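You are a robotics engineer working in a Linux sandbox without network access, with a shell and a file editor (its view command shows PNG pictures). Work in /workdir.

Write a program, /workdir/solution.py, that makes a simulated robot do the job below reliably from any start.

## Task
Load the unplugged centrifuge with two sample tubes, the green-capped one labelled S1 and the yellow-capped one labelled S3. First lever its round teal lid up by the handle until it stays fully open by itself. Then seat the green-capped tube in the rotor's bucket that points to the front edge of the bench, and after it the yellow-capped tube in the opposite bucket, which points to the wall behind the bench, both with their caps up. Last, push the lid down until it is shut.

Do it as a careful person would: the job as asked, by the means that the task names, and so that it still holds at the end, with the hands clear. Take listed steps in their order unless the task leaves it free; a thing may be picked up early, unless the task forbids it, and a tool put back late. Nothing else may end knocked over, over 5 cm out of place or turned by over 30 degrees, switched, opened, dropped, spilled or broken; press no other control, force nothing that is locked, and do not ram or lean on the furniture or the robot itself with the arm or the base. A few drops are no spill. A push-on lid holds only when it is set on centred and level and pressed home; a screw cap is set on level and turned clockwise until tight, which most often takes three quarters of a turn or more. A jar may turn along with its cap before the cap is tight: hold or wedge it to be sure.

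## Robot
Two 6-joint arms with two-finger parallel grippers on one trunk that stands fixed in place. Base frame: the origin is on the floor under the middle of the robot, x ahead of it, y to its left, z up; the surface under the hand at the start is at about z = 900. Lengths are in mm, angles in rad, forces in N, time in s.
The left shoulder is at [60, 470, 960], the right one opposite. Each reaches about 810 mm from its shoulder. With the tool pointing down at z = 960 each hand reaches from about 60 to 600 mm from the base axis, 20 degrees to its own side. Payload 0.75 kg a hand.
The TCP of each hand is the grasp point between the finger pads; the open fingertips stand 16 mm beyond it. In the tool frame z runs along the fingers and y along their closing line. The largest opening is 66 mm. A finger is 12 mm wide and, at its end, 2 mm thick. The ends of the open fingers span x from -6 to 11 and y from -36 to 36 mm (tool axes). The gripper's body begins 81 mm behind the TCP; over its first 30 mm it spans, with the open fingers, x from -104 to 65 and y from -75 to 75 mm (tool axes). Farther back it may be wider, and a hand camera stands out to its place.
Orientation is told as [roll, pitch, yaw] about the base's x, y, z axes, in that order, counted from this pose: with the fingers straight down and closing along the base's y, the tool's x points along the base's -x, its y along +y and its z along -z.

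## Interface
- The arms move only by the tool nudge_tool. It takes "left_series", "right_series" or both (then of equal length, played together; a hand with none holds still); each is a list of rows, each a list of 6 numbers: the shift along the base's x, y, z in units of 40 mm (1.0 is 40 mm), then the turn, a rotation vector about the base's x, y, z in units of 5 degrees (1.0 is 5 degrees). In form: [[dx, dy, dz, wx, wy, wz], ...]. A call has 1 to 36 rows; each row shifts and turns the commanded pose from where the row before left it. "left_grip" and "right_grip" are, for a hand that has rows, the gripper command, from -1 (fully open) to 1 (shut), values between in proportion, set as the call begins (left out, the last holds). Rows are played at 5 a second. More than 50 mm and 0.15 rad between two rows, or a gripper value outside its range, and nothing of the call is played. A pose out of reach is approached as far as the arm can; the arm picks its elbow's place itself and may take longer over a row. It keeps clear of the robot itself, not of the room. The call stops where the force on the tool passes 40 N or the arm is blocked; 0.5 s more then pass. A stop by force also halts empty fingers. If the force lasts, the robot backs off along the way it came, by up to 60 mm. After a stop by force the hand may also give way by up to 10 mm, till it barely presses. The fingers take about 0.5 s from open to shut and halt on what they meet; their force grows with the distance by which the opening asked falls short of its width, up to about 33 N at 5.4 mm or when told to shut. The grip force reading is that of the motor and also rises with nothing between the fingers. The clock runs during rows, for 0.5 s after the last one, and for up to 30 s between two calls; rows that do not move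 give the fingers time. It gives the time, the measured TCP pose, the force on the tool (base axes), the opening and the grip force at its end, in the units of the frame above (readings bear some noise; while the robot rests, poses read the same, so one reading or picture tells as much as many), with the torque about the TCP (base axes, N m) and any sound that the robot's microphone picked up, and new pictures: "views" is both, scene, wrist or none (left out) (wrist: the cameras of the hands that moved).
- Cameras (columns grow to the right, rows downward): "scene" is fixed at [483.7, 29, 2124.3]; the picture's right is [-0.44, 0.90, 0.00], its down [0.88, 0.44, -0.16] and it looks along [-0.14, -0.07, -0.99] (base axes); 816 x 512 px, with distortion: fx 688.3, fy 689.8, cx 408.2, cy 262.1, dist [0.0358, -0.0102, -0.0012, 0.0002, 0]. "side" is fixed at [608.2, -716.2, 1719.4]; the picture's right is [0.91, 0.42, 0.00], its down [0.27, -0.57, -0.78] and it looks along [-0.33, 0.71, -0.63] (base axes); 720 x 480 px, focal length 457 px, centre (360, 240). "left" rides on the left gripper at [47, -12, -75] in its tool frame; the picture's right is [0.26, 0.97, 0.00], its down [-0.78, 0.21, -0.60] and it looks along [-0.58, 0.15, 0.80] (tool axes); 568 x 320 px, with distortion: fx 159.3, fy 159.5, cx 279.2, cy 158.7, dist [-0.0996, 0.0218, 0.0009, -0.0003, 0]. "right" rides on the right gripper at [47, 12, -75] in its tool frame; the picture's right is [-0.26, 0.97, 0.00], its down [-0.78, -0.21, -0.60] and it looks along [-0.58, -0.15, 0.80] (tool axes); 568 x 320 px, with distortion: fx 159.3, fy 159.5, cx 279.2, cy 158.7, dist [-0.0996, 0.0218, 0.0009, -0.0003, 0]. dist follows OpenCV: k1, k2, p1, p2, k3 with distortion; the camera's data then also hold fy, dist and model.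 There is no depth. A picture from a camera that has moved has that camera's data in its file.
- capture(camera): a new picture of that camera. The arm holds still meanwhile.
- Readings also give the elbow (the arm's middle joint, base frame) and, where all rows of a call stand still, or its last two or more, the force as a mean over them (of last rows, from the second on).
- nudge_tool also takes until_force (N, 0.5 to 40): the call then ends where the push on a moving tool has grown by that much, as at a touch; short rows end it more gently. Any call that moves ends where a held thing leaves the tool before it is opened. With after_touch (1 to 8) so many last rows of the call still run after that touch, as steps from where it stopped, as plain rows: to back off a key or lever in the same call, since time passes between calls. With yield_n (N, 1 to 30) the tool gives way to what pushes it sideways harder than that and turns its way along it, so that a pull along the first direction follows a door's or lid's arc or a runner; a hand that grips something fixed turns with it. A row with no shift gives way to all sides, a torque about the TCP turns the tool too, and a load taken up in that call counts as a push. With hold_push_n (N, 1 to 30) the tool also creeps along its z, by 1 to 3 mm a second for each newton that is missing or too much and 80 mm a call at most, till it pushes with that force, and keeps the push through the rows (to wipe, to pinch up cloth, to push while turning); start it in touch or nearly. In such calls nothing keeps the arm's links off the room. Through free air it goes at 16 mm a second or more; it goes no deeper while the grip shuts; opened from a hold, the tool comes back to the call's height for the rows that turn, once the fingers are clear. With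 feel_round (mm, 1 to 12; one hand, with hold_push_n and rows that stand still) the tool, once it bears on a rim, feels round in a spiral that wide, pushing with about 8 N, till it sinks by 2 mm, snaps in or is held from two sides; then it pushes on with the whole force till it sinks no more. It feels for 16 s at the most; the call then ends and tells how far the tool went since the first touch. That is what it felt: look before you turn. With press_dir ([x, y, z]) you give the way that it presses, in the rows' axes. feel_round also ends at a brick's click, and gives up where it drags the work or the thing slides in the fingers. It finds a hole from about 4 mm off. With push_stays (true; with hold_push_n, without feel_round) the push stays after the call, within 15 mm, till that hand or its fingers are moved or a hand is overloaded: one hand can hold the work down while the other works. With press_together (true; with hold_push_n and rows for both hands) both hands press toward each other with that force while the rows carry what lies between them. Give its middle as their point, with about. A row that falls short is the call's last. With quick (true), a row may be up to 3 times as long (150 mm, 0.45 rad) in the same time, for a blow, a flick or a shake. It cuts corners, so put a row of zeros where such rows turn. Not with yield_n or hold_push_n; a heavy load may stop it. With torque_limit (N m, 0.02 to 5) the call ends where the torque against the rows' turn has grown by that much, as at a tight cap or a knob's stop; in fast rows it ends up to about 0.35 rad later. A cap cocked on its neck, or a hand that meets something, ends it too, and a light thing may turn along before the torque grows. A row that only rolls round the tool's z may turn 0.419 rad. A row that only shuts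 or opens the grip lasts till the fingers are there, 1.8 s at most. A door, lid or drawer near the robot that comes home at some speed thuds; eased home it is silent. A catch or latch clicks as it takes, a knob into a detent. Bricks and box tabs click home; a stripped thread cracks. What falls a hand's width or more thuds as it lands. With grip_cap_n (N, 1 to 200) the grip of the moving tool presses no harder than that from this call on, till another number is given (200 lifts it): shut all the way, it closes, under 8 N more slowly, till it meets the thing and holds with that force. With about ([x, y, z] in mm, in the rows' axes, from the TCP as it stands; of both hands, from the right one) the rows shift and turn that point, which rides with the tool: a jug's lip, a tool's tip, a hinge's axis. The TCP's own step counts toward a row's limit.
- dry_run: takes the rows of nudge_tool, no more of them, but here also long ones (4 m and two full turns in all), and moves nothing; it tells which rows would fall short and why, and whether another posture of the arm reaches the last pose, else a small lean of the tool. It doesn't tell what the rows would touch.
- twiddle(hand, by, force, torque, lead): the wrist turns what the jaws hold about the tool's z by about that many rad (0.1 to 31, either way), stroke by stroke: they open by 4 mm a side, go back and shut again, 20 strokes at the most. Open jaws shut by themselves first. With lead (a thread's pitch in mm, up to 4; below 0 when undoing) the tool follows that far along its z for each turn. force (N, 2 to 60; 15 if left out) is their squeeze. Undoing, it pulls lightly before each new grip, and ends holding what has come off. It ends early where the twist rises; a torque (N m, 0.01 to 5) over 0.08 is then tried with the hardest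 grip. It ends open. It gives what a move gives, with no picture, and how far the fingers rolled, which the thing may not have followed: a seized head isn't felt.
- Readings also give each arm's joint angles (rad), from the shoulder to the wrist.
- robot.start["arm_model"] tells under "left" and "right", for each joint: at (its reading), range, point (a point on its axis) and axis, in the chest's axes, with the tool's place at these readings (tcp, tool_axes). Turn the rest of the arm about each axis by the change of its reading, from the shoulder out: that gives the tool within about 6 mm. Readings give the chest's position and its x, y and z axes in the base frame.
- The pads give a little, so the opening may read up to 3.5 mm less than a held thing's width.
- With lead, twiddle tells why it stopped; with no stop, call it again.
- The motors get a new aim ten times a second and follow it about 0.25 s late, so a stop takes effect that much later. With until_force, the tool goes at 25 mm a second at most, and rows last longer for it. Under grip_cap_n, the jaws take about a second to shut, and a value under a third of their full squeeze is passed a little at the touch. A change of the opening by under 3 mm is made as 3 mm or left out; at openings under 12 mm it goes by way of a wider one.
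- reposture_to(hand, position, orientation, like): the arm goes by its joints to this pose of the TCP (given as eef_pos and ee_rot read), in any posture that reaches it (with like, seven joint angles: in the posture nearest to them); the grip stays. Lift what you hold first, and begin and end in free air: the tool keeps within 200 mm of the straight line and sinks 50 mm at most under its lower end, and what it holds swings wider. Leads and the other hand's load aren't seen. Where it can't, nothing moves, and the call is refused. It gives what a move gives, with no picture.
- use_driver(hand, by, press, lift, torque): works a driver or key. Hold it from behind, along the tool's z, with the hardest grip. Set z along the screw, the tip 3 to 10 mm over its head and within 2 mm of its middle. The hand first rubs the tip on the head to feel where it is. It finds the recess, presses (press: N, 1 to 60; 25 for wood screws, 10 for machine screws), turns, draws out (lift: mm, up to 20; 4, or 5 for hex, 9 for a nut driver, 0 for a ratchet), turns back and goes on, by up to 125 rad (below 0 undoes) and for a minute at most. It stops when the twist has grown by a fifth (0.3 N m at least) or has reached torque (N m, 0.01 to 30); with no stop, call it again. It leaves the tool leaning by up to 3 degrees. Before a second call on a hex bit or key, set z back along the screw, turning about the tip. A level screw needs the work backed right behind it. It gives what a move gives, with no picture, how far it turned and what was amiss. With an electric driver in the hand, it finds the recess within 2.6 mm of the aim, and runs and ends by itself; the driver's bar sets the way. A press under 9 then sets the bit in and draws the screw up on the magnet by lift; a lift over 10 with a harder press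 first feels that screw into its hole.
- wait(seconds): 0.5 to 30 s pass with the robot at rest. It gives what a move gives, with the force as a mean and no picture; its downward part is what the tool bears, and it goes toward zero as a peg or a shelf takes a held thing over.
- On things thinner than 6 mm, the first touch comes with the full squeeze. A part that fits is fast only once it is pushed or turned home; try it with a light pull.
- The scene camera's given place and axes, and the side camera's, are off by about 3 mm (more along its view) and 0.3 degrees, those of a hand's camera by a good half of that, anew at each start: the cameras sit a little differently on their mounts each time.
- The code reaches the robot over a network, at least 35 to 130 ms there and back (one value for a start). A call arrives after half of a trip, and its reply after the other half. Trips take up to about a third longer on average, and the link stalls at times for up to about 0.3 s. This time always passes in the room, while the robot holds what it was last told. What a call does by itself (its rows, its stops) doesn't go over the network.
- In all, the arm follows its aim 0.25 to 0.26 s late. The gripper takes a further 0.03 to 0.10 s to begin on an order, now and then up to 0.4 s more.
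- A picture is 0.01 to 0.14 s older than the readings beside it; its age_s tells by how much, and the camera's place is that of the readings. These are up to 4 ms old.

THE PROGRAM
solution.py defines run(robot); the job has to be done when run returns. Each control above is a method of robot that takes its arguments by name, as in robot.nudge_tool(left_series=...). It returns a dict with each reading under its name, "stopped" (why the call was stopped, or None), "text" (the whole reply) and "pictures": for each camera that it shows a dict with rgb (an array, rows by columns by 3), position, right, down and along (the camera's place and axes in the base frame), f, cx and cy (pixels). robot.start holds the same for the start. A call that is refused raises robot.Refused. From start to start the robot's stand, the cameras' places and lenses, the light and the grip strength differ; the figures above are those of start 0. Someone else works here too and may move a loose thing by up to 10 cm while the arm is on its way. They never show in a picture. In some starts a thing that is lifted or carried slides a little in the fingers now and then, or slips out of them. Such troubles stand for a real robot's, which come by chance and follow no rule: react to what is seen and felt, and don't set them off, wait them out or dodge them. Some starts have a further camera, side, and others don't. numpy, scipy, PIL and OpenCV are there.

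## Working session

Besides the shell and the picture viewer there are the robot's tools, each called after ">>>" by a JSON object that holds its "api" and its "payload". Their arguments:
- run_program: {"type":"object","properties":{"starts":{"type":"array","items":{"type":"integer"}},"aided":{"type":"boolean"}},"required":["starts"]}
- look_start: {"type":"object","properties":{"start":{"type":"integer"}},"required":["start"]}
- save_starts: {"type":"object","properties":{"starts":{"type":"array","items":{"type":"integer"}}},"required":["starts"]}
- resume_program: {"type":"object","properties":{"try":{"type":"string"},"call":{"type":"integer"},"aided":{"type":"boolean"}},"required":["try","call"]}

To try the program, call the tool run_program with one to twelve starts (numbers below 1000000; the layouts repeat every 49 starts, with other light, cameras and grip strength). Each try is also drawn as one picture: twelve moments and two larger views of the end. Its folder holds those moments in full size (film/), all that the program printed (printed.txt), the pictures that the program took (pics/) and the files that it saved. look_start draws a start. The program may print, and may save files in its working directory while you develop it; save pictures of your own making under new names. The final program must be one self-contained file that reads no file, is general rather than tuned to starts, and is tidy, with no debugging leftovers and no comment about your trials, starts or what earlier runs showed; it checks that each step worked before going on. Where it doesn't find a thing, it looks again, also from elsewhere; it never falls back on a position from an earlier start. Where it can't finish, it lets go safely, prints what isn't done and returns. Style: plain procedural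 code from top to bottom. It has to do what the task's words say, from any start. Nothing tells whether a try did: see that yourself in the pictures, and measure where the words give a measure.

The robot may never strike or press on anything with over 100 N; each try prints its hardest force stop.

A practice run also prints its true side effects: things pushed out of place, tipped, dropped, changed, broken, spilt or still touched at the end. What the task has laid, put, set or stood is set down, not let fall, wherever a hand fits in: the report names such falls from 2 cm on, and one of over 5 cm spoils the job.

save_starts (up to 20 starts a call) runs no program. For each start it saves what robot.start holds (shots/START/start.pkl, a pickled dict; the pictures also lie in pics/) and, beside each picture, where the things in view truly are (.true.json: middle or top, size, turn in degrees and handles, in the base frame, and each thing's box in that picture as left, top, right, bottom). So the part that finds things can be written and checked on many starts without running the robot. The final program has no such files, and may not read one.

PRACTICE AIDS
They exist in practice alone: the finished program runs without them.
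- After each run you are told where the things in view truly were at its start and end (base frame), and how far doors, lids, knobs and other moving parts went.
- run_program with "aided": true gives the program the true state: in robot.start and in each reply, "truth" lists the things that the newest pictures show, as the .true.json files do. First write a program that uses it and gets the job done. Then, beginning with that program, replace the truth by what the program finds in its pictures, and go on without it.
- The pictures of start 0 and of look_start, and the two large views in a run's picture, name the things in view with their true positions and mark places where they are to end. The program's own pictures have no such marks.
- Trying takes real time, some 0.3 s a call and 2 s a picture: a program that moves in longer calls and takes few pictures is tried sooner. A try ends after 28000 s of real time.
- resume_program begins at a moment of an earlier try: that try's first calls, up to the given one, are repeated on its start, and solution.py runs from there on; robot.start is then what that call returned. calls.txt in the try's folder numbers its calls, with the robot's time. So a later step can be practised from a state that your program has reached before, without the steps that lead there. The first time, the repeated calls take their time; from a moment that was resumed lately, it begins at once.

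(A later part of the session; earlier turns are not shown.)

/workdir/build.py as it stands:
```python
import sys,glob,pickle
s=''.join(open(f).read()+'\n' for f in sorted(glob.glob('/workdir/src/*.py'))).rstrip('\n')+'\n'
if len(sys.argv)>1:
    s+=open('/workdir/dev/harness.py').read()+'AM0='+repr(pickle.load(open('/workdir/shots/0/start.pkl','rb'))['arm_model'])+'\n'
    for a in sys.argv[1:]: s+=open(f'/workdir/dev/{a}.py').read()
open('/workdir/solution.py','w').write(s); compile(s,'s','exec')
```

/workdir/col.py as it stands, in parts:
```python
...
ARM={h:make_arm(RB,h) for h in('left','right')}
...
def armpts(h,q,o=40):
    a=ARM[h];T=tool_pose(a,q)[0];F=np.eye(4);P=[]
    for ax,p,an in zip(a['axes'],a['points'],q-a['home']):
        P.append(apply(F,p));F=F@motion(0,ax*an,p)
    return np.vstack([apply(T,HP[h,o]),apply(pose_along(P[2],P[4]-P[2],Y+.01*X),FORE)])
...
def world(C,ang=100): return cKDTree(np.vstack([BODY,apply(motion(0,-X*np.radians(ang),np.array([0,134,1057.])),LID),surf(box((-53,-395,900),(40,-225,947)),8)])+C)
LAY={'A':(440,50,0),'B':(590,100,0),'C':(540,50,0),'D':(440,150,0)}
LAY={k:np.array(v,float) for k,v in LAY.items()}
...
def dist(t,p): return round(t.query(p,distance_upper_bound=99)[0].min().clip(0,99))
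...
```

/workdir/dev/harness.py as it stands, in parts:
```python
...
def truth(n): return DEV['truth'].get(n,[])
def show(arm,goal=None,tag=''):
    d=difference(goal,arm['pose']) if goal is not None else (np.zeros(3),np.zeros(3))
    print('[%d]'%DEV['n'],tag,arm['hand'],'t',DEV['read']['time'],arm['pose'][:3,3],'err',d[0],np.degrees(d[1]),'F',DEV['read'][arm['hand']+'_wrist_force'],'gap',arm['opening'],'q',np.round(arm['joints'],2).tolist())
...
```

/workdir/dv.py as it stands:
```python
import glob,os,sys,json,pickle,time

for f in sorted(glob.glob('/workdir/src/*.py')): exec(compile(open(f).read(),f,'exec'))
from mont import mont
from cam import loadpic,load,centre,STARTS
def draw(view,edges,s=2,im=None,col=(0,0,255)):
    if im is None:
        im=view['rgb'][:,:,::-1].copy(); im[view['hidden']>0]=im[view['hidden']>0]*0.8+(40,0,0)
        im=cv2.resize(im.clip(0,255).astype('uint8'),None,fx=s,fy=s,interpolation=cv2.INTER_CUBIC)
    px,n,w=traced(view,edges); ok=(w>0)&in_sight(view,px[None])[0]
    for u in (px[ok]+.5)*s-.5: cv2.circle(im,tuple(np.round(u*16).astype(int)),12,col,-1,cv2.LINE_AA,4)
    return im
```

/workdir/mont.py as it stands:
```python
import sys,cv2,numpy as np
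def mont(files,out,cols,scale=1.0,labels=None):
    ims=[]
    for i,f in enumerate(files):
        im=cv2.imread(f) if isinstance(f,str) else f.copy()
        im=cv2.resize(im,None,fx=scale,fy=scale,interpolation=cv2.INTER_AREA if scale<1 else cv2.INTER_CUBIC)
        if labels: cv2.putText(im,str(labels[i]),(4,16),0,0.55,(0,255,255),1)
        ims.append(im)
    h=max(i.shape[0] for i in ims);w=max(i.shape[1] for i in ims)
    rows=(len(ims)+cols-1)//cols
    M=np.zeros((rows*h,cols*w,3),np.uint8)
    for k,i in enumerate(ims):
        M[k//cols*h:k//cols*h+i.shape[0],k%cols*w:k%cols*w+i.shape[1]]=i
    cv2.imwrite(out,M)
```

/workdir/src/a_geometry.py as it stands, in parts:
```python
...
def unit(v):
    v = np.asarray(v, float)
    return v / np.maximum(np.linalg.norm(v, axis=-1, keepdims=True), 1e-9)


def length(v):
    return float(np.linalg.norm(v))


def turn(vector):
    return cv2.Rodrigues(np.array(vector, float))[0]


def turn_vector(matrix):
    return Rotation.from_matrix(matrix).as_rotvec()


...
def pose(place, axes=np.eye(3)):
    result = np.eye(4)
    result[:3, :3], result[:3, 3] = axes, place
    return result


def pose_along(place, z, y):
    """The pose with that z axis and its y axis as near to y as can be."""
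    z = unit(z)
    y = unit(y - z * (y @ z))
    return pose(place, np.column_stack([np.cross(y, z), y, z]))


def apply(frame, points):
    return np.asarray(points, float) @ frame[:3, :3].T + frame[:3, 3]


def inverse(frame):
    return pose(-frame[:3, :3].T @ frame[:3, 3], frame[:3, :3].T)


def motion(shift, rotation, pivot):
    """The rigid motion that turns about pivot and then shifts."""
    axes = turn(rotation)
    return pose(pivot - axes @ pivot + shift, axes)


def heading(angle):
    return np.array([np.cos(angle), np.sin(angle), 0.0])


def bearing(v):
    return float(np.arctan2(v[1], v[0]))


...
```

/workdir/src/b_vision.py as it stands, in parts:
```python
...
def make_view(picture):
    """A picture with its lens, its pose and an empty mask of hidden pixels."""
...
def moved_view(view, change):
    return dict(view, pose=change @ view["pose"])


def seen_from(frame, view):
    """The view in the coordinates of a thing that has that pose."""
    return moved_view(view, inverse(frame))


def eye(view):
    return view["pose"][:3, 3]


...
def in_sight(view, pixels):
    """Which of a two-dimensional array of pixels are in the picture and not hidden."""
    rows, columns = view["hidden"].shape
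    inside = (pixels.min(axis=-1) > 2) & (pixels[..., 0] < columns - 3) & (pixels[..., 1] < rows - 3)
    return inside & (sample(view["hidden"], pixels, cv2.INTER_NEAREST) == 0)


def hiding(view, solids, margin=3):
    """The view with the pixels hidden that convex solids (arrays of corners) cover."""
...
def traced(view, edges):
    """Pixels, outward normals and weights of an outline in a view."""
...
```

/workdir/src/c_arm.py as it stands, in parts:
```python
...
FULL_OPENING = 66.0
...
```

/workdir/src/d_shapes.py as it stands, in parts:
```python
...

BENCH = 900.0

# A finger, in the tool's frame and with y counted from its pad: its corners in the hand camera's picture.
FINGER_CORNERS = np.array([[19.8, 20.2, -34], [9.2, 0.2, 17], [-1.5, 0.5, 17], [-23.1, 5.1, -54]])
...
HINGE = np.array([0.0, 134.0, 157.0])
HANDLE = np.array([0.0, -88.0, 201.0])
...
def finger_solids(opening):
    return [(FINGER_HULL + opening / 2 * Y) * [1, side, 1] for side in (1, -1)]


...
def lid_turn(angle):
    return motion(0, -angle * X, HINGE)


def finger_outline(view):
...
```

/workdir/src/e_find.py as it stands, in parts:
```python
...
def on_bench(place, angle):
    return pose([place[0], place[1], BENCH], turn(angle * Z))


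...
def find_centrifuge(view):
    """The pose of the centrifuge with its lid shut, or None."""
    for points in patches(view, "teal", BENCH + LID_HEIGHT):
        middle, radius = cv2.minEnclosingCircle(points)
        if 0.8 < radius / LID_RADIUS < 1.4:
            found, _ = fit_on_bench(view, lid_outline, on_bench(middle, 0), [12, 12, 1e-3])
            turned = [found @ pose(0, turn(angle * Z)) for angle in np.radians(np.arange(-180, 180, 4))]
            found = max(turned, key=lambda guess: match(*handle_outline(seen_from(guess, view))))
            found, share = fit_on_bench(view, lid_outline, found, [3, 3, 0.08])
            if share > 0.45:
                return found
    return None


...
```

View /workdir/m.png

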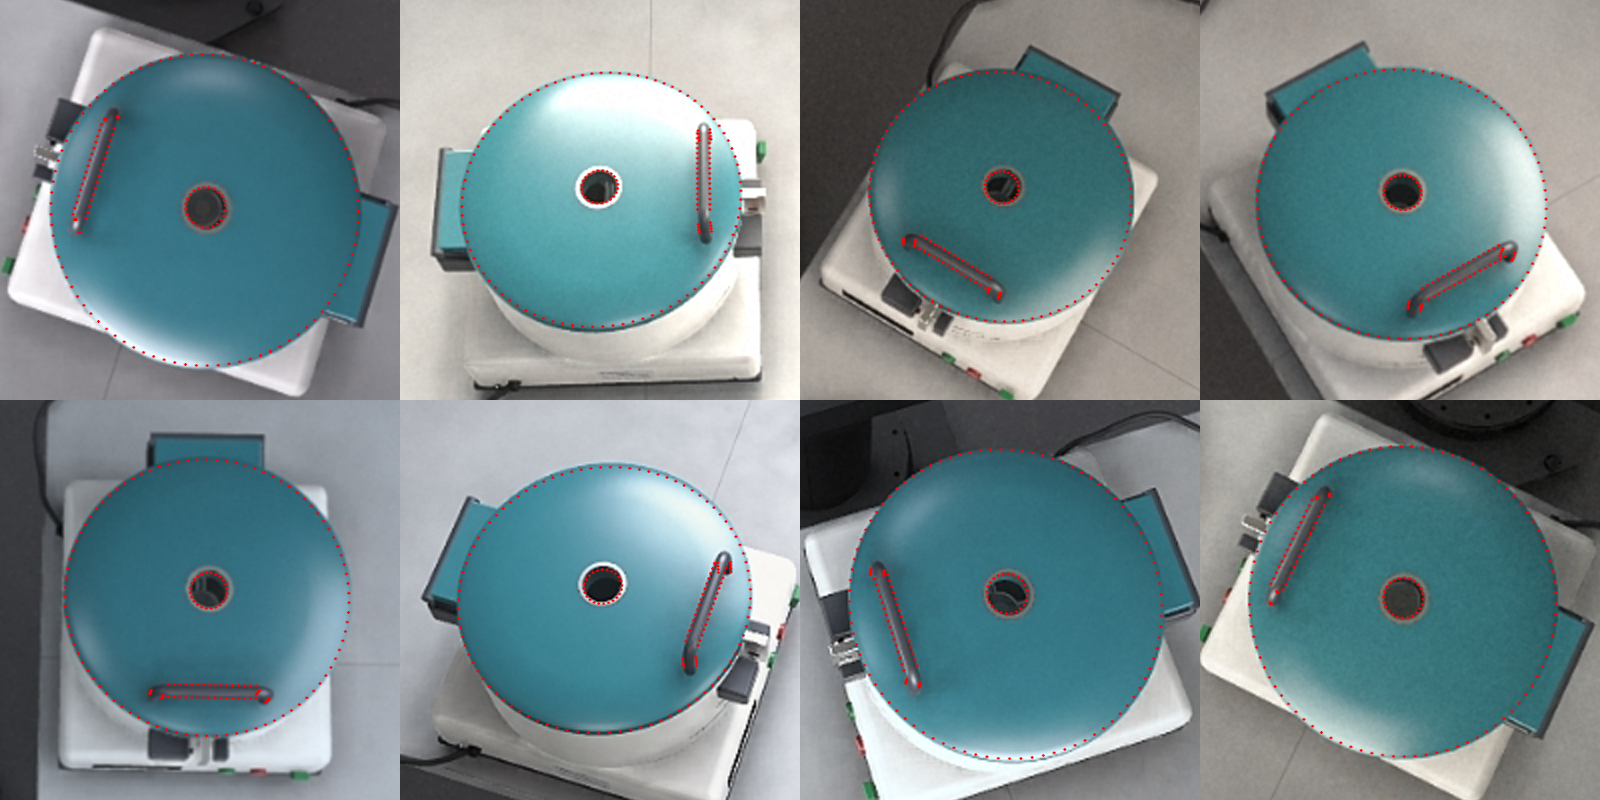

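```bash
cd /workdir && python - <<'E'
s=open('src/e_find.py').read()
s=s.replace("share > 0.45","share > 0.3")
open('src/e_find.py','w').write(s)
s=open('src/d_shapes.py').read()
s=s.replace("BENCH = 900.0\n","BENCH = 900.0\nFULL_OPENING = 66.0\n")
open('src/d_shapes.py','w').write(s)
E
git init -q 2>/dev/null; rm src/c_arm.py; cat > src/f_arm.py <<'E'

# ---------------------------------------------------------------- moving the arms
# An arm's "read" pose is what its motors tell; its "pose" is that with the "error" that its camera has shown.

JOINTS = [0, 1, 3, 4, 5, 6]
JOINT_PLAY = np.array([3, 28, 10, 4, 5, 4]) / 1000      # how far a joint's aim reverses before the joint does
JOINT_SAG = np.array([-1, -14, -13, 2, 6, 0]) / 1000    # aim minus reading in the middle of that play
HAND_LENGTH = 200.0
WRIST_REACH = 595.0
FIRST_LOOK = np.repeat([7.0, 0.05], 3)                  # how far a hand may be from its supposed pose
NEXT_LOOK = np.repeat([2.5, 0.015], 3)


def make_arm(robot, hand):
    start = robot.start
    model = start["arm_model"][hand]
    chest = pose(start["chest position"], turn(turn_vector(np.transpose(start["chest axes"]))))
    arm = {"robot": robot, "hand": hand, "sag": JOINT_SAG.copy(), "side": np.zeros(6), "error": np.zeros(6),
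           "home": np.array(model["at"])[JOINTS], "range": np.array(model["range"])[JOINTS],
           "points": apply(chest, model["point"])[JOINTS], "axes": unit(model["axis"])[JOINTS] @ chest[:3, :3].T,
           "tool": chest @ pose(model["tcp"], turn(turn_vector(np.transpose(model["tool_axes"]))))}
    take_reading(arm, start)
    arm["command"], arm["shoulder"] = arm["read"], arm["points"][1]
    view = seen_from(arm["read"], make_view(start["pictures"][hand]))
    fit = fit_outlines(lambda shift: [finger_outline(moved_view(view, pose(shift)))], [1.5] * 3)
    arm["given mount"], arm["mount"] = view["pose"], pose(fit["values"] * (fit["share"] > 0.4)) @ view["pose"]
    return arm


def displaced(frame, values):
    """The pose shifted by the first three values and turned about its own origin by the next three."""
    return motion(values[:3], values[3:6], frame[:3, 3]) @ frame


def difference(start, goal):
    """The six values that displace one pose to another."""
    return np.r_[goal[:3, 3] - start[:3, 3], turn_vector(goal[:3, :3] @ start[:3, :3].T)]


def take_reading(arm, reply):
    hand = arm["hand"]
    axes = Rotation.from_euler("xyz", reply[hand + "_ee_rot"]).as_matrix() @ np.diag([-1.0, 1.0, -1.0])
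    arm["read"] = pose(reply[hand + "_eef_pos"], axes)
    arm["pose"] = displaced(arm["read"], arm["error"])
    arm["joints"] = posture_for(arm, arm["pose"], np.array(reply[hand + "_joint angles"])[JOINTS])
    arm["opening"] = reply[hand + "_finger_gap"]


def read_pose(arm, joints):
    """The tool's read pose in a posture, and its Jacobian (metres and rad)."""
    frame, axes, points = np.eye(4), [], []
    for axis, point, angle in zip(arm["axes"], arm["points"], joints - arm["home"]):
        axes.append(frame[:3, :3] @ axis)
        points.append(apply(frame, point))
        frame = frame @ motion(0, axis * angle, point)
    tool = frame @ arm["tool"]
    return tool, np.hstack([np.cross(axes, tool[:3, 3] - points) / 1000, axes]).T


def posture_for(arm, goal, near=None):
    """The joint angles for a pose, next to the given ones or else with the elbow up and the wrist untwisted."""
    if near is None:
        near = [bearing(apply(goal, -HAND_LENGTH * Z) - arm["shoulder"]) * arm["axes"][0, 2], 0.2, 1.5, 0, 0.8, 0]
    joints, goal = np.array(near, float), displaced(goal, -arm["error"])
    for _ in range(80):
        tool, jacobian = read_pose(arm, joints)
        miss = difference(tool, goal) / np.repeat([1000, 1], 3)
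        step = np.linalg.solve(jacobian.T @ jacobian + 1e-5 * np.eye(6), jacobian.T @ miss)
        if np.abs(step).max() < 1e-6:
            break
        joints = np.clip(joints + step * min(1.0, 0.25 / np.abs(step).max()), *arm["range"].T)
    return joints


def stretch(arm, goal):
    """How far the wrist is from the shoulder with the tool in that pose."""
    return length(apply(goal, -HAND_LENGTH * Z) - arm["shoulder"])


def steps_between(start, goal, pace):
    change = difference(start, goal)
    return max(length(change[:3]) / pace, length(change[3:]) / min(pace / 200, 0.12))


def play(arm, aims, **options):
    """Commands the poses one after the other. Gives the reason if the robot stopped on the way."""
    rows = []
    for aim in aims:
        count = int(steps_between(arm["command"], aim, 45)) + 1
        rows += [(difference(arm["command"], aim) / np.repeat([40, np.radians(5)], 3) / count).tolist()] * count
        arm["command"] = aim
    rows.append([0.0] * 6)
    for first in range(0, len(rows), 36):
        reply = arm["robot"].nudge_tool(**{arm["hand"] + "_series": rows[first:first + 36]}, **options)
        take_reading(arm, reply)
        if reply["stopped"]:
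            arm["command"] = arm["read"]
            return reply["stopped"]
    return None


def drive(arm, postures):
    """Moves through the postures, with each joint aimed beyond its sag and play."""
    aims, previous = [], arm["joints"]
    for joints in postures:
        arm["side"] = np.clip(arm["side"] + (joints - previous) / 0.002, -1, 1)
        aims.append(read_pose(arm, joints + arm["sag"] + arm["side"] * JOINT_PLAY / 2)[0])
        previous = joints
    return play(arm, aims)


def swing(arm, goals, pace=30):
    """Goes through the poses, all joints turning evenly from one to the next."""
    postures, arm["sag"] = [arm["joints"]], JOINT_SAG.copy()
    for goal in goals:
        start, end = postures[-1], posture_for(arm, goal)
        way = [read_pose(arm, joints)[0] for joints in np.linspace(start, end, 9)]
        count = max(8 * max(steps_between(a, b, pace) for a, b in zip(way, way[1:])), np.abs(end - start).max() / 0.15)
        postures += list(np.linspace(start, end, int(count) + 2)[1:])
    return drive(arm, postures[1:])


def follow(arm, goals):
    """Goes through poses that lie close together."""
    postures = [arm["joints"]]
    for goal in goals:
        postures.append(posture_for(arm, goal, postures[-1]))
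    return drive(arm, postures[1:])


def slide(arm, goal, pace=20):
    """Goes to a pose in a straight line."""
    start = arm["pose"]
    parts = np.linspace(0, 1, int(steps_between(start, goal, pace)) + 2)[1:]
    return follow(arm, [displaced(start, part * difference(start, goal)) for part in parts])


def settle(arm, goal, pace=20, within=1.5):
    """Slides to a pose in free air and corrects what the soft joints leave over."""
    stopped = slide(arm, goal, pace)
    for _ in range(4):
        miss = difference(arm["pose"], goal)
        if stopped or max(length(miss[:3]), 100 * length(miss[3:])) < within:
            break
        joints = posture_for(arm, goal, arm["joints"])
        arm["sag"] = np.clip(arm["sag"] + 0.7 * (joints - arm["joints"]), JOINT_SAG - 0.04, JOINT_SAG + 0.04)
        stopped = drive(arm, [joints])
    return stopped


def grip(arm, opening, force=200):
    """Sets the fingers and gives the opening at which they came to rest."""
    order = {arm["hand"] + "_grip": 1 - 2 * opening / FULL_OPENING, "grip_cap_n": force}
    play(arm, [arm["command"]] * 5, **order)
    return arm["opening"]


def backed(frame, distance):
    return frame @ pose(-distance * Z)


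def raised(frame, height):
    return pose(height * Z) @ frame


def leaning(place, angle, tilt, roll=0.0):
    """The tool's pose with its fingers tilted from straight down toward a heading."""
    z = heading(angle) * np.sin(tilt) - Z * np.cos(tilt)
    return pose_along(place, z, heading(angle + np.pi / 2)) @ pose(0, turn(roll * Z))


def look(arm):
    """A picture from the hand's camera, in the tool's frame and with the fingers hidden."""
    view = make_view(arm["robot"].capture(camera=arm["hand"])["pictures"][arm["hand"]])
    arm["read"] = view["pose"] @ inverse(arm["given mount"])
    arm["pose"] = displaced(arm["read"], arm["error"])
    return hiding(dict(view, pose=arm["mount"]), finger_solids(arm["opening"]), 2)


def believe(arm, tool):
    """Takes that for the tool's true pose."""
    arm["pose"], arm["error"] = tool, difference(arm["read"], tool)


def locate_hand(arm, view, outline, thing, spread, needed=0.3):
    """Corrects the hand's pose by a thing of known pose in its picture. Tells whether the thing was seen."""
    fit = fit_outlines(lambda values: [outline(seen_from(thing, moved_view(view, displaced(arm["pose"], values))))],
                       spread)
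    seen = fit["share"] > needed and fit["support"] > 15
    if seen:
        believe(arm, displaced(arm["pose"], fit["values"]))
    return seen
E
cat > src/g_lid.py <<'E'

# ---------------------------------------------------------------- the lid

LID_FULLY_OPEN = np.radians(100)
HANDLE_HOLD = HANDLE - 15 * X
PUSH_SPOT = np.array([-30.0, -55.0, 171.0])


def handle_grasp(arm, centrifuge, angle):
    """The tool's pose on the handle of the lid opened by angle. It turns less than the lid, round the bar."""
    along = unit(HANDLE - apply(inverse(centrifuge), arm["shoulder"]))[0]
    slope = np.radians(38 - np.interp(np.degrees(angle), [0, 20, 40, 100], [0, 20, 34, 45]))
    z = along * X - np.sqrt(1 - along ** 2) * (np.cos(slope) * Y + np.sin(slope) * Z)
    return centrifuge @ pose_along(apply(lid_turn(angle), HANDLE_HOLD), z, np.cross(X, z))


def lid_push(arm, centrifuge, angle):
    """The tool's pose with its fingertips on the outside of the lid opened by angle."""
    spot = apply(centrifuge @ lid_turn(angle), PUSH_SPOT)
    part = np.clip(angle / LID_FULLY_OPEN, 0, 1)
    toward = bearing(apply(centrifuge, PUSH_SPOT) - arm["shoulder"])
    return backed(leaning(spot, toward, np.radians(50 + 30 * part)), 17)


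def lid_angle(centrifuge, point, on_lid):
    """The lid's angle when the spot on_lid of it is at that point."""
    now, shut = apply(inverse(centrifuge), point) - HINGE, on_lid - HINGE
    return np.arctan2(now[2], -now[1]) - np.arctan2(shut[2], -shut[1])
E
cat > src/h_tubes.py <<'E'

# ---------------------------------------------------------------- the tubes

PAD = np.array([3.0, 0.0, 9.0])
E
cat > dev/p2.py <<'E'
def main(robot):
    R=make_arm(robot,'right');L=make_arm(robot,'left')
    c=find_centrifuge(make_view(robot.start['pictures']['scene']));print(c[:3,3])
    G=handle_grasp(L,c,0)
    swing(L,[raised(backed(G,100),25)])
    v=look(L);print(locate_hand(L,v,lid_outline,c,FIRST_LOOK),L['error'][:3],np.degrees(L['error'][3:]))
    settle(L,raised(backed(G,45),5),within=4)
    v=look(L);print(locate_hand(L,v,lid_outline,c,NEXT_LOOK),L['error'][:3],np.degrees(L['error'][3:]))
    grip(L,30);settle(L,G,10,2.5);show(L,G);look(L)
    grip(L,0,20);show(L,G)
    t0=0;L['sag']=JOINT_SAG.copy()
    for t in [10,20,35,50,65,80,92,97,100,103,106]:
        st=follow(L,[handle_grasp(L,c,np.radians(u)) for u in np.linspace(t0,t,int((t-t0)/1.25)+1)[1:]]);t0=t
        show(L,handle_grasp(L,c,np.radians(t)),'%d %s %.1f'%(t,truth('centrifuge lid')[0]['now'],np.degrees(lid_angle(c,L['pose'][:3,3],HANDLE))))
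        if st: return
    slide(L,L['pose']);grip(L,30);slide(L,backed(L['pose'],70),12);grip(L,66);look(L);robot.capture(camera='scene');grip(L,0)
    print(truth('centrifuge lid'))
    P=lid_push(L,c,np.radians(100))
    swing(L,[backed(P,70)]);settle(L,backed(P,10),within=4);show(L);look(L)
    t0=100
    for t in [80,60,40,20,10,5,2,0,-2,-4,-6,-8]:
        st=follow(L,[lid_push(L,c,np.radians(u)) for u in np.linspace(t0,t,int((t0-t)/1.5)+3)[1:]]);t0=t
        show(L,lid_push(L,c,np.radians(t)),'%d %s %.1f'%(t,truth('centrifuge lid')[0]['now'],np.degrees(lid_angle(c,apply(L['pose'],17*Z),PUSH_SPOT))))
        if t in(80,40,0): robot.capture(camera='side')
        if st: break
    slide(L,raised(backed(L['pose'],60),40));look(L)
    print(truth('centrifuge lid'))
E
cat >> dev/harness.py <<'E'
_fit=fit_outlines
def fit_outlines(outlines,spread,searches=2):
    f=_fit(outlines,spread,searches)
    if searches and DEV['n']:
        ims={}
        for view,edges in outlines(f['values']):
            k=id(view['rgb']);s=2
            if k not in ims:
                im=view['rgb'][:,:,::-1].copy();im[view['hidden']>0]=im[view['hidden']>0]*0.85+(25,0,0)
                ims[k]=cv2.resize(im.clip(0,255).astype('uint8'),None,fx=s,fy=s,interpolation=cv2.INTER_CUBIC)
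            px,n,w=traced(view,edges);ok=(w>0)&in_sight(view,px[None])[0]
            for u in (px[ok]+.5)*s-.5: cv2.circle(ims[k],tuple(np.round(u*16).astype(int).tolist()),10,(0,0,255),-1,cv2.LINE_AA,4)
        DEV['k']=DEV.get('k',0)+1
        for i,im in enumerate(ims.values()):
            cv2.putText(im,'%d share %.2f sup %.0f'%(DEV['n'],f['share'],f['support']),(420,400),0,0.6,(0,255,255),1)
            cv2.imwrite('fit_%03d_%03d_%d.jpg'%(DEV['n'],DEV['k'],i),im,[1,92])
        print('    fit[%d] share %.2f sup %.0f'%(DEV['n'],f['share'],f['support']),np.where(np.array(spread)<0.3,np.degrees(f['values']),f['values']))
    return f
E
sed -i "s/tool_pose/read_pose/g" col.py; cat > x8.py <<'E'
from col import *
L=ARM['left']
for k,C in LAY.items():
    c=on_bench(C,0);q=posture_for(L,handle_grasp(L,c,0));out=[]
    for a in range(0,106,2):
        g=handle_grasp(L,c,np.radians(a));q=posture_for(L,g,q)
        if a%20==0: out.append((a,round(stretch(L,g)),q[3:].round(2).tolist()))
    print(k,out)
    out=[]
    for a in range(100,-1,-20):
        g=lid_push(L,c,np.radians(a));q=posture_for(L,g);p=armpts('left',q,16);p=p[np.linalg.norm(p-apply(g,17*Z),axis=1)>30]
        out.append((a,round(stretch(L,g)),q[3:].round(2).tolist(),dist(world(C,a),p)))
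    print('  ',out)
E
python x8.py; python build.py p2
```

```text
A [(0, 514, [-0.31, 0.47, 1.5]), (20, 487, [0.02, 0.18, 1.36]), (40, 462, [1.5, 0.13, 0.02]), (60, 444, [1.48, 0.28, 0.09]), (80, 417, [1.62, 0.5, 0.01]), (100, 383, [1.76, 0.78, -0.1])]
   [(100, 394, [1.2, 0.68, -1.24], 1), (80, 435, [0.75, 0.57, -0.78], 8), (60, 466, [0.36, 0.57, -0.39], 8), (40, 487, [0.14, 0.6, -0.16], 8), (20, 495, [0.03, 0.61, -0.04], 8), (0, 492, [0.0, 0.6, -0.0], 6)]
B [(0, 555, [-0.31, 0.45, 1.39]), (20, 539, [0.1, 0.23, 1.23]), (40, 523, [1.06, 0.17, 0.46]), (60, 512, [1.28, 0.3, 0.3]), (80, 493, [1.53, 0.48, 0.11]), (100, 469, [1.73, 0.68, -0.05])]
   [(100, 466, [1.17, 0.6, -1.21], 1), (80, 500, [0.7, 0.57, -0.72], 3), (60, 526, [0.33, 0.62, -0.36], 5), (40, 544, [0.13, 0.69, -0.15], 5), (20, 552, [0.03, 0.73, -0.04], 6), (0, 550, [0.0, 0.73, -0.0], 7)]
C [(0, 562, [-0.27, 0.53, 1.4]), (20, 540, [0.04, 0.26, 1.32]), (40, 518, [1.02, 0.15, 0.51]), (60, 501, [1.31, 0.27, 0.27]), (80, 475, [1.57, 0.45, 0.06]), (100, 443, [1.78, 0.67, -0.11])]
   [(100, 447, [1.18, 0.58, -1.21], 2), (80, 486, [0.68, 0.55, -0.71], 5), (60, 518, [0.32, 0.6, -0.34], 6), (40, 539, [0.12, 0.68, -0.14], 7), (20, 549, [0.03, 0.72, -0.04], 7), (0, 548, [0.0, 0.73, -0.0], 7)]
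D [(0, 439, [-0.49, 0.31, 1.64]), (20, 422, [0.33, 0.09, 1.02]), (40, 408, [1.67, 0.2, -0.16]), (60, 404, [1.49, 0.41, 0.08]), (80, 392, [1.58, 0.71, 0.07]), (100, 374, [1.7, 1.04, -0.01])]
   [(100, 378, [1.28, 0.94, -1.32], 2), (80, 406, [0.9, 0.72, -0.94], 5), (60, 426, [0.49, 0.62, -0.53], 6), (40, 437, [0.2, 0.59, -0.23], 7), (20, 437, [0.05, 0.56, -0.06], 7), (0, 428, [0.0, 0.53, -0.0], 7)]
```

```bash
cd /workdir && python - <<'E'
s=open('src/g_lid.py').read()
s=s.replace("np.array([-30.0, -55.0, 171.0])","np.array([-10.0, -50.0, 173.0])")
s=s.replace('''    toward = bearing(apply(centrifuge, PUSH_SPOT) - arm["shoulder"])
    return backed(leaning(spot, toward, np.radians(50 + 30 * part)), 17)''','''    toward = (1 - 0.55 * part) * unit(apply(centrifuge, PUSH_SPOT) - arm["shoulder"]) - 0.55 * part * centrifuge[:3, 1]
    return backed(leaning(spot, bearing(toward), np.radians(50 + 40 * part)), 17)''')
open('src/g_lid.py','w').write(s)
E
python x8.py | grep '^  '; python build.py p2
```

```text
   [(100, 413, [1.61, 1.18, -1.68], 11), (80, 438, [1.37, 0.87, -1.43], 17), (60, 463, [1.0, 0.65, -1.06], 14), (40, 483, [0.55, 0.56, -0.61], 11), (20, 496, [0.2, 0.58, -0.24], 10), (0, 500, [0.0, 0.62, -0.0], 8)]
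   [(100, 516, [1.57, 1.2, -1.56], 11), (80, 524, [1.32, 0.95, -1.34], 14), (60, 535, [0.96, 0.76, -1.0], 9), (40, 547, [0.54, 0.68, -0.59], 8), (20, 557, [0.2, 0.71, -0.23], 8), (0, 562, [0.0, 0.78, -0.0], 8)]
   [(100, 483, [1.59, 1.14, -1.62], 11), (80, 502, [1.33, 0.88, -1.36], 16), (60, 521, [0.94, 0.7, -0.99], 12), (40, 539, [0.51, 0.65, -0.56], 9), (20, 552, [0.18, 0.7, -0.21], 9), (0, 559, [0.0, 0.77, -0.0], 8)]
   [(100, 410, [1.58, 1.44, -1.67], 11), (80, 418, [1.4, 1.11, -1.48], 16), (60, 427, [1.11, 0.8, -1.19], 12), (40, 434, [0.69, 0.6, -0.78], 9), (20, 439, [0.27, 0.53, -0.33], 9), (0, 437, [0.0, 0.54, -0.0], 8)]
```

>>> {"api": "run_program", "payload": {"starts": [0,1,4,36], "aided": true}}

```text
start 0: the program ran to its end; ended at 85 s after 47 calls; force stops 0; side effects: none; picture: runs/014_start0/film.png
truly, at the start (base frame, mm): centrifuge lid middle [440.0, 51.0, 1063.0], turned to -0.0 degrees (shut 0.0, open 100.0); sample tube middle [422.0, -200.0, 938.0], turned -90.0 degrees; left centrifuge bucket top [385.0, 50.0, 980.0], turned 0.0 degrees; sample tube middle [422.0, -320.0, 938.0], turned -90.0 degrees; notebook cover middle [390.0, 500.0, 912.0], turned to -0.0 degrees (shut 0.0, open 175.0); notebook middle [390.0, 500.0, 905.0], turned -90.0 degrees; tube cap middle [393.0, -320.0, 938.0], turned -90.0 degrees; bench centrifuge cord middle [457.0, 328.0, 911.0]; tube stand middle [440.0, -260.0, 915.0], turned -90.0 degrees; marker pen middle [550.0, 500.0, 909.0], turned -90.0 degrees; tube cap middle [393.0, -200.0, 938.0], turned -90.0 degrees
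truly, at the end (base frame, mm): centrifuge lid middle [453.0, 64.0, 1063.0], turned to -0.0 degrees (shut 0.0, open 100.0); sample tube middle [422.0, -200.0, 938.0], turned -90.0 degrees; left centrifuge bucket top [399.0, 56.0, 980.0], turned 8.0 degrees; sample tube middle [422.0, -320.0, 938.0], turned -90.0 degrees; centrifuge rotor middle [453.0, 63.0, 994.0], turned to 1.1 degrees (shut 0.0, open 360.0); bench centrifuge middle [453.0, 65.0, 976.0], turned 7.0 degrees; centrifuge start button middle [499.0, -64.0, 942.0], slid to -0.0 (shut 0.0, open 3.0); centrifuge stop button middle [526.0, -61.0, 942.0], slid to -0.0 (shut 0.0, open 3.0); tube cap middle [393.0, -320.0, 938.0], turned -90.0 degrees; centrifuge mains switch middle [563.0, -59.0, 941.0], turned to -12.0 degrees (shut -12.0, open 12.0); tube cap middle [393.0, -200.0, 938.0], turned -90.0 degrees; tube stand middle [440.0, -260.0, 915.0], turned -90.0 degrees; bench centrifuge cord middle [457.0, 325.0, 911.0]
truly, parts that move: centrifuge lid turns from 0 (shut) to 100 (open) degrees: -0 at the start, -0 to 100 on the way, -0 at the end; notebook cover turns from 0 (shut) to 175 (open) degrees: -0 at the start, -0 to -0 on the way, -0 at the end; centrifuge rotor turns from 0 (shut) to 360 (open) degrees: -0 at the start, -0 to 1.1 on the way, 1.1 at the end; centrifuge start button slides from 0 (shut) to 3 (open) mm: -0 at the start, -0 to -0 on the way, -0 at the end; centrifuge stop button slides from 0 (shut) to 3 (open) mm: -0 at the start, -0 to -0 on the way, -0 at the end; centrifuge mains switch turns from -12 (shut) to 12 (open) degrees: -12 at the start, -12 to -12 on the way, -12 at the end

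start 1: the program ran to its end; ended at 91 s after 50 calls; force stops 0; side effects: none; picture: runs/014_start1/film.png
truly, at the start (base frame, mm): centrifuge lid middle [590.0, 101.0, 1063.0], turned to -0.0 degrees (shut 0.0, open 100.0); sample tube middle [572.0, -150.0, 938.0], turned -90.0 degrees; sample tube middle [572.0, -270.0, 938.0], turned -90.0 degrees; notebook cover middle [540.0, 550.0, 912.0], turned to -0.0 degrees (shut 0.0, open 175.0); notebook middle [540.0, 550.0, 905.0], turned -90.0 degrees; tube cap middle [543.0, -270.0, 938.0], turned -90.0 degrees; bench centrifuge cord middle [607.0, 378.0, 911.0]
truly, at the end (base frame, mm): centrifuge lid middle [590.0, 101.0, 1063.0], turned to -0.0 degrees (shut 0.0, open 100.0); sample tube middle [572.0, -150.0, 938.0], turned -90.0 degrees; sample tube middle [572.0, -270.0, 938.0], turned -90.0 degrees; centrifuge rotor middle [590.0, 100.0, 994.0], turned to 0.0 degrees (shut 0.0, open 360.0); bench centrifuge middle [590.0, 102.0, 976.0], turned 0.0 degrees; centrifuge start button middle [620.0, -32.0, 942.0], slid to -0.0 (shut 0.0, open 3.0); centrifuge stop button middle [648.0, -32.0, 942.0], slid to -0.0 (shut 0.0, open 3.0); centrifuge mains switch middle [685.0, -34.0, 941.0], turned to -12.0 degrees (shut -12.0, open 12.0); tube cap middle [543.0, -150.0, 938.0], turned -90.0 degrees; tube stand middle [590.0, -210.0, 915.0], turned -90.0 degrees; tube cap middle [543.0, -270.0, 938.0], turned -90.0 degrees; bench centrifuge cord middle [607.0, 378.0, 911.0]
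truly, parts that move: centrifuge lid turns from 0 (shut) to 100 (open) degrees: -0 at the start, -0 to -0 on the way, -0 at the end; notebook cover turns from 0 (shut) to 175 (open) degrees: -0 at the start, -0 to -0 on the way, -0 at the end; centrifuge rotor turns from 0 (shut) to 360 (open) degrees: -0 at the start, -0 to -0 on the way, 0 at the end; centrifuge start button slides from 0 (shut) to 3 (open) mm: -0 at the start, -0 to -0 on the way, -0 at the end; centrifuge stop button slides from 0 (shut) to 3 (open) mm: -0 at the start, -0 to -0 on the way, -0 at the end; centrifuge mains switch turns from -12 (shut) to 12 (open) degrees: -12 at the start, -12 to -12 on the way, -12 at the end

start 4: the program ran to its end; ended at 86 s after 48 calls; force stops 0; side effects: none; picture: runs/014_start4/film.png
truly, at the start (base frame, mm): centrifuge lid middle [440.0, 151.0, 1063.0], turned to -0.0 degrees (shut 0.0, open 100.0); sample tube middle [422.0, -100.0, 938.0], turned -90.0 degrees; sample tube middle [422.0, -220.0, 938.0], turned -90.0 degrees; notebook cover middle [390.0, 600.0, 912.0], turned to -0.0 degrees (shut 0.0, open 175.0); bench centrifuge cord middle [457.0, 428.0, 911.0]; notebook middle [390.0, 600.0, 905.0], turned -90.0 degrees; tube cap middle [393.0, -220.0, 938.0], turned -90.0 degrees; marker pen middle [550.0, 600.0, 909.0], turned -90.0 degrees; centrifuge rotor middle [440.0, 150.0, 994.0], turned to -0.0 degrees (shut 0.0, open 360.0); bench centrifuge middle [440.0, 152.0, 976.0], turned 0.0 degrees; gas manifold middle [622.0, -615.0, 994.0], turned -90.0 degrees; tube stand middle [440.0, -160.0, 915.0], turned -90.0 degrees; vial head middle [669.0, -583.0, 998.0], turned -90.0 degrees; vial head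 middle [661.0, -646.0, 1000.0], turned -90.0 degrees; tube cap middle [393.0, -100.0, 938.0], turned -90.0 degrees
truly, at the end (base frame, mm): centrifuge lid middle [447.0, 160.0, 1063.0], turned to -0.0 degrees (shut 0.0, open 100.0); sample tube middle [422.0, -100.0, 938.0], turned -90.0 degrees; sample tube middle [422.0, -220.0, 938.0], turned -90.0 degrees; centrifuge rotor middle [447.0, 159.0, 994.0], turned to 1.2 degrees (shut 0.0, open 360.0); bench centrifuge middle [447.0, 160.0, 976.0], turned 4.0 degrees; centrifuge start button middle [487.0, 29.0, 942.0], slid to -0.0 (shut 0.0, open 3.0); centrifuge stop button middle [515.0, 32.0, 942.0], slid to -0.0 (shut 0.0, open 3.0); centrifuge mains switch middle [552.0, 32.0, 941.0], turned to -12.0 degrees (shut -12.0, open 12.0); tube cap middle [393.0, -100.0, 938.0], turned -90.0 degrees; tube cap middle [393.0, -220.0, 938.0], turned -90.0 degrees; tube stand middle [440.0, -160.0, 915.0], turned -90.0 degrees; bench centrifuge cord middle [456.0, 426.0, 911.0]; gas manifold middle [622.0, -615.0, 994.0], turned -90.0 degrees; vial head middle [669.0, -583.0, 998.0], turned -90.0 degrees; vial head middle [661.0, -646.0, 1000.0], turned -90.0 degrees
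truly, parts that move: centrifuge lid turns from 0 (shut) to 100 (open) degrees: -0 at the start, -0 to 100 on the way, -0 at the end; notebook cover turns from 0 (shut) to 175 (open) degrees: -0 at the start, -0 to -0 on the way, -0 at the end; centrifuge rotor turns from 0 (shut) to 360 (open) degrees: -0 at the start, -0 to 1.2 on the way, 1.2 at the end; centrifuge start button slides from 0 (shut) to 3 (open) mm: -0 at the start, -0 to -0 on the way, -0 at the end; centrifuge stop button slides from 0 (shut) to 3 (open) mm: -0 at the start, -0 to -0 on the way, -0 at the end; centrifuge mains switch turns from -12 (shut) to 12 (open) degrees: -12 at the start, -12 to -12 on the way, -12 at the end

start 36: the program ran to its end; ended at 17 s after 9 calls; force stops 1, the hardest at 40 N; side effects: centrifuge lid is still touched; picture: runs/014_start36/film.png
truly, at the start (base frame, mm): centrifuge lid middle [540.0, 51.0, 1063.0], turned to -0.0 degrees (shut 0.0, open 100.0); sample tube middle [522.0, -200.0, 938.0], turned -90.0 degrees; sample tube middle [522.0, -320.0, 938.0], turned -90.0 degrees; notebook cover middle [490.0, 500.0, 912.0], turned to -0.0 degrees (shut 0.0, open 175.0); notebook middle [490.0, 500.0, 905.0], turned -90.0 degrees; tube cap middle [493.0, -320.0, 938.0], turned -90.0 degrees; bench centrifuge cord middle [557.0, 328.0, 911.0]; tube cap middle [493.0, -200.0, 938.0], turned -90.0 degrees; tube stand middle [540.0, -260.0, 915.0], turned -90.0 degrees; marker pen middle [650.0, 500.0, 909.0], turned -90.0 degrees
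truly, at the end (base frame, mm): centrifuge lid middle [540.0, 51.0, 1065.0], turned to 0.9 degrees (shut 0.0, open 100.0); sample tube middle [522.0, -200.0, 938.0], turned -90.0 degrees; left centrifuge bucket top [485.0, 50.0, 980.0], turned 0.0 degrees; sample tube middle [522.0, -320.0, 938.0], turned -90.0 degrees; centrifuge rotor middle [540.0, 50.0, 994.0], turned to -0.0 degrees (shut 0.0, open 360.0); bench centrifuge middle [540.0, 52.0, 976.0], turned 0.0 degrees; centrifuge start button middle [570.0, -82.0, 942.0], slid to -0.0 (shut 0.0, open 3.0); centrifuge stop button middle [598.0, -82.0, 942.0], slid to -0.0 (shut 0.0, open 3.0); centrifuge mains switch middle [635.0, -84.0, 941.0], turned to -12.0 degrees (shut -12.0, open 12.0); tube cap middle [493.0, -200.0, 938.0], turned -90.0 degrees; tube stand middle [540.0, -260.0, 915.0], turned -90.0 degrees; tube cap middle [493.0, -320.0, 938.0], turned -90.0 degrees; bench centrifuge cord middle [557.0, 328.0, 911.0]
truly, parts that move: centrifuge lid turns from 0 (shut) to 100 (open) degrees: -0 at the start, -0 to 0.9 on the way, 0.9 at the end; notebook cover turns from 0 (shut) to 175 (open) degrees: -0 at the start, -0 to -0 on the way, -0 at the end; centrifuge rotor turns from 0 (shut) to 360 (open) degrees: -0 at the start, -0 to -0 on the way, -0 at the end; centrifuge start button slides from 0 (shut) to 3 (open) mm: -0 at the start, -0 to -0 on the way, -0 at the end; centrifuge stop button slides from 0 (shut) to 3 (open) mm: -0 at the start, -0 to -0 on the way, -0 at the end; centrifuge mains switch turns from -12 (shut) to 12 (open) degrees: -12 at the start, -12 to -12 on the way, -12 at the end
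```

```bash
cd /workdir && cat > pr.sh <<'E'
#!/bin/bash
grep . /workdir/runs/$1/printed.txt | tr -s ' ' | tr -d ',' | cut -c1-${2:-170}
E
chmod +x pr.sh; ./pr.sh 014_start0 | sed 's/ q .*//'; ./pr.sh 014_start1 | head -10| sed 's/ q .*//'; ./pr.sh 014_start36| sed 's/ q .*//'; python -c "
from dv import *
f=sorted(glob.glob('runs/014_start*/fit*.jpg'))
mont([cv2.imread(x)[:430,150:1000] for x in f],'m.png',2,1,f)"
```

```text
[436.7 49.6 900. ]
 fit[2] share 0.32 sup 34 [ 1.3 1.6 -1.1 2.7 -2.4 -2.2]
True [ 1.3 1.6 -1.1] [ 2.7 -2.4 -2.2]
 fit[4] share 0.25 sup 22 [ 0. -0.8 1.6 1.2 0.8 -0.4]
False [ 1.3 1.6 -1.1] [ 2.7 -2.4 -2.2]
[6] left t 12.0 [ 422. -38.6 1100.2] err -1.0347077102675257 -0.1587362102755584 F [-11.5 15.7 -4.2] gap 29.9
[8] left t 14.6 [ 422.4 -38.9 1099.3] err -0.6347077102674348 -17.347470064200092 F [-11.9 18.5 -1.0] gap 7.1
[9] 10 6.1 5.7 left t 17.0 [ 422.1 -32.9 1122.8] err -0.7722562654114427 -304.5139430050499 F [11.3 -23.3 3.0] gap 7.1
[10] 20 17.4 16.9 left t 19.4 [ 421.9 -16.1 1163.7] err -0.7152426566858026 -340.1536473813551 F [10.8 -19.9 8.1] gap 7.1
[11] 35 31.9 31.5 left t 22.7 [ 421.7 17.1 1210.4] err -0.37022980939639183 -554.6956895402595 F [18.1 -20.4 3.6] gap 6.9
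[12] 50 48.0 47.4 left t 25.9 [ 422. 65.8 1249.7] err 0.6322165193096794 -492.6051551337647 F [14.9 -18.3 -2.7] gap 6.9
[13] 65 63.9 63.1 left t 29.1 [ 422. 122.3 1273.8] err 1.444225772978541 -409.1362758142297 F [16.4 -17.4 3.7] gap 6.7
[14] 80 79.7 78.6 left t 32.3 [ 422. 182.7 1281.2] err 2.310460862881314 -312.8202409938352 F [16.9 -13.4 4.1] gap 6.4
[15] 92 92.3 91.1 left t 34.8 [ 421.8 230.8 1274.9] err 2.8028434697699254 -246.0209339562931 F [17.7 -12.6 4.0] gap 6.2
[16] 97 97.7 96.4 left t 36.4 [ 421.7 250.8 1268.9] err 2.983195712881013 -188.95848892616164 F [18.1 -10.0 3.0] gap 6.2
[17] 100 100.0 98.8 left t 37.6 [ 421.8 259.4 1265.5] err 3.2477301364888262 -335.2459648047585 F [23.8 -12.2 4.6] gap 6.4
[18] 103 100.0 100.0 left t 38.7 [ 416. 264.5 1265.6] err -2.3910459398195485 -669.2111002078736 F [24.9 -23.0 9.3] gap 6.4
[19] 106 100.0 103.2 left t 39.9 [ 414.6 276.3 1262.2] err -3.6335744196122164 -604.7206457593345 F [23.7 -21.0 11.1] gap 6.4
[{'name': 'centrifuge lid' 'centre': [434.0 225.0 1187.0] 'handles': [[428.0 277.0 1268.0]] 'moves': 'turns' 'axis': [-0.99 -0.12 0.0] 'pivot': [437.0 196.0 1057.0] 'now'
[29] left t 55.1 [ 414.8 256.3 1238.5] err [0. 0. 0.] [0. 0. 0.] F [-11.5 5.2 -3.2] gap 0.0
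[31] 80 76.9 80.9 left t 58.9 [ 421.9 185.7 1245.5] err 3.085169060488454 159.4219898822848 F [-8.9 9.4 -6.6] gap 0.0
[33] 60 56.5 60.3 left t 62.7 [ 420.8 120.2 1230.6] err 1.9936367589496626 9.572906729205727 F [-9.0 10.3 -6.7] gap 0.0
[34] 40 36.8 40.1 left t 66.5 [ 419.7 65.7 1195.2] err 0.765781288622577 -31.843495394307823 F [-10.9 11.4 -9.4] gap 0.0
[36] 20 17.5 19.9 left t 70.3 [ 418.7 26.8 1144.1] err -0.46218743319712985 -68.0670468162048 F [-8.3 11.6 -5.9] gap 0.0
[37] 10 8.1 10.1 left t 72.7 [ 418.6 15.2 1115.2] err -0.7040867486700222 -55.56153787005315 F [-8.7 11.7 -4.3] gap 0.0
 [38] t=74.5 ['heard: click']
[38] 5 0.0 4.5 left t 74.5 [ 418.7 11.7 1098. ] err -0.6807625422309798 -32.40243439985804 F [-10.9 14.6 -6.5] gap 0.0
[39] 2 0.0 2.0 left t 76.0 [ 419.3 10.2 1090.1] err -0.12845875123036876 -21.92230525923657 F [-8.6 12.2 -4.2] gap 0.0
[40] 0 -0.0 1.6 left t 77.4 [ 418.3 8.5 1088.9] err -1.1609368441864376 -70.94886360343573 F [-9.7 12.5 -2.8] gap 0.0
[42] -2 -0.0 1.4 left t 78.8 [ 419.1 6.4 1088.5] err -0.3675201040775846 -165.70144026263063 F [4.8 -7.5 14.0] gap 0.0
[43] -4 -0.0 1.3 left t 80.2 [ 419.6 4.5 1088.1] err 0.1292113853582464 -261.8689339720685 F [7.9 -12.3 18.0] gap 0.0
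[44] -6 -0.0 1.2 left t 81.5 [ 418.9 3.9 1087.7] err -0.5707383937022996 -296.4414535447757 F [8.7 -14.2 20.8] gap 0.0
[45] -8 -0.0 1.2 left t 82.9 [ 418.8 3.5 1087.6] err -0.6673695024456947 -332.44411880448945 F [6.4 -12.0 23.1] gap 0.0
[{'name': 'centrifuge lid' 'centre': [453.0 64.0 1063.0] 'handles': [[464.0 -24.0 1101.0]] 'moves': 'turns' 'axis': [-0.99 -0.12 0.0] 'pivot': [437.0 196.0 1057.0] 'now':
real 172 calls 47
[586.7 98.6 900. ]
 fit[2] share 0.23 sup 21 [-1.3 -1.4 -0.4 -4.8 0.3 -7.4]
False [0. 0. 0.] [0. 0. 0.]
 fit[4] share 0.10 sup 9 [ 1.2 2.8 0.7 0.3 -0.1 0.2]
False [0. 0. 0.] [0. 0. 0.]
[10] left t 16.2 [ 567.8 6.4 1108.8] err -3.625363019360634 -246.1446598281576 F [-5.1 -7.8 16.7] gap 27.8
[12] left t 18.9 [ 572.4 11.2 1096.9] err 0.9746369806393886 28.875081834637495 F [-4.4 -4.6 13.4] gap 0.0
[13] 10 -0.0 7.8 left t 21.6 [ 573. 21.4 1129.8] err 1.5383013627296123 -17.71433428081291 F [16.3 -17.9 5.2] gap 0.0
[14] 20 -0.0 17.9 left t 24.0 [ 574.4 36.7 1166. ] err 2.880814965532295 -139.4008876173276 F [19.0 -16.9 6.5] gap 0.0
[15] 35 -0.0 33.6 left t 27.2 [ 573.8 73.9 1214.9] err 2.158911595620225 -124.97861047634085 F [18.1 -8.5 1.5] gap 0.0
[536. 50.7 900. ]
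 fit[2] share 0.27 sup 28 [-5.8 -1.1 8.5 3.4 -1.7 0.4]
False [0. 0. 0.] [0. 0. 0.]
 fit[4] share 0.19 sup 17 [-0.2 -1.7 0.6 -0.2 0.3 0.3]
False [0. 0. 0.] [0. 0. 0.]
[6] left t 12.5 [ 520.8 -37.8 1099.3] err -0.754939277624544 -21.913429006038278 F [-16.7 19.5 -7.8] gap 30.0
[8] left t 15.4 [ 521.3 -39.4 1102.5] err -0.25493927762454405 -113.58667622697007 F [-1.3 0.2 3.8] gap 9.8
 [9] t=17.4 stopped in row 6 (left hand): the force on the tool passed its limit at 40 N (the readings are from after the stop); the commanded pose is now the measured on
[9] 10 0.9 1.1 left t 17.4 [ 520.7 -38.3 1105.6] err -0.7805157403645353 -681.5567122341067 F [-0.8 3.8 -5.5] gap 9.8
real 24 calls 9
```

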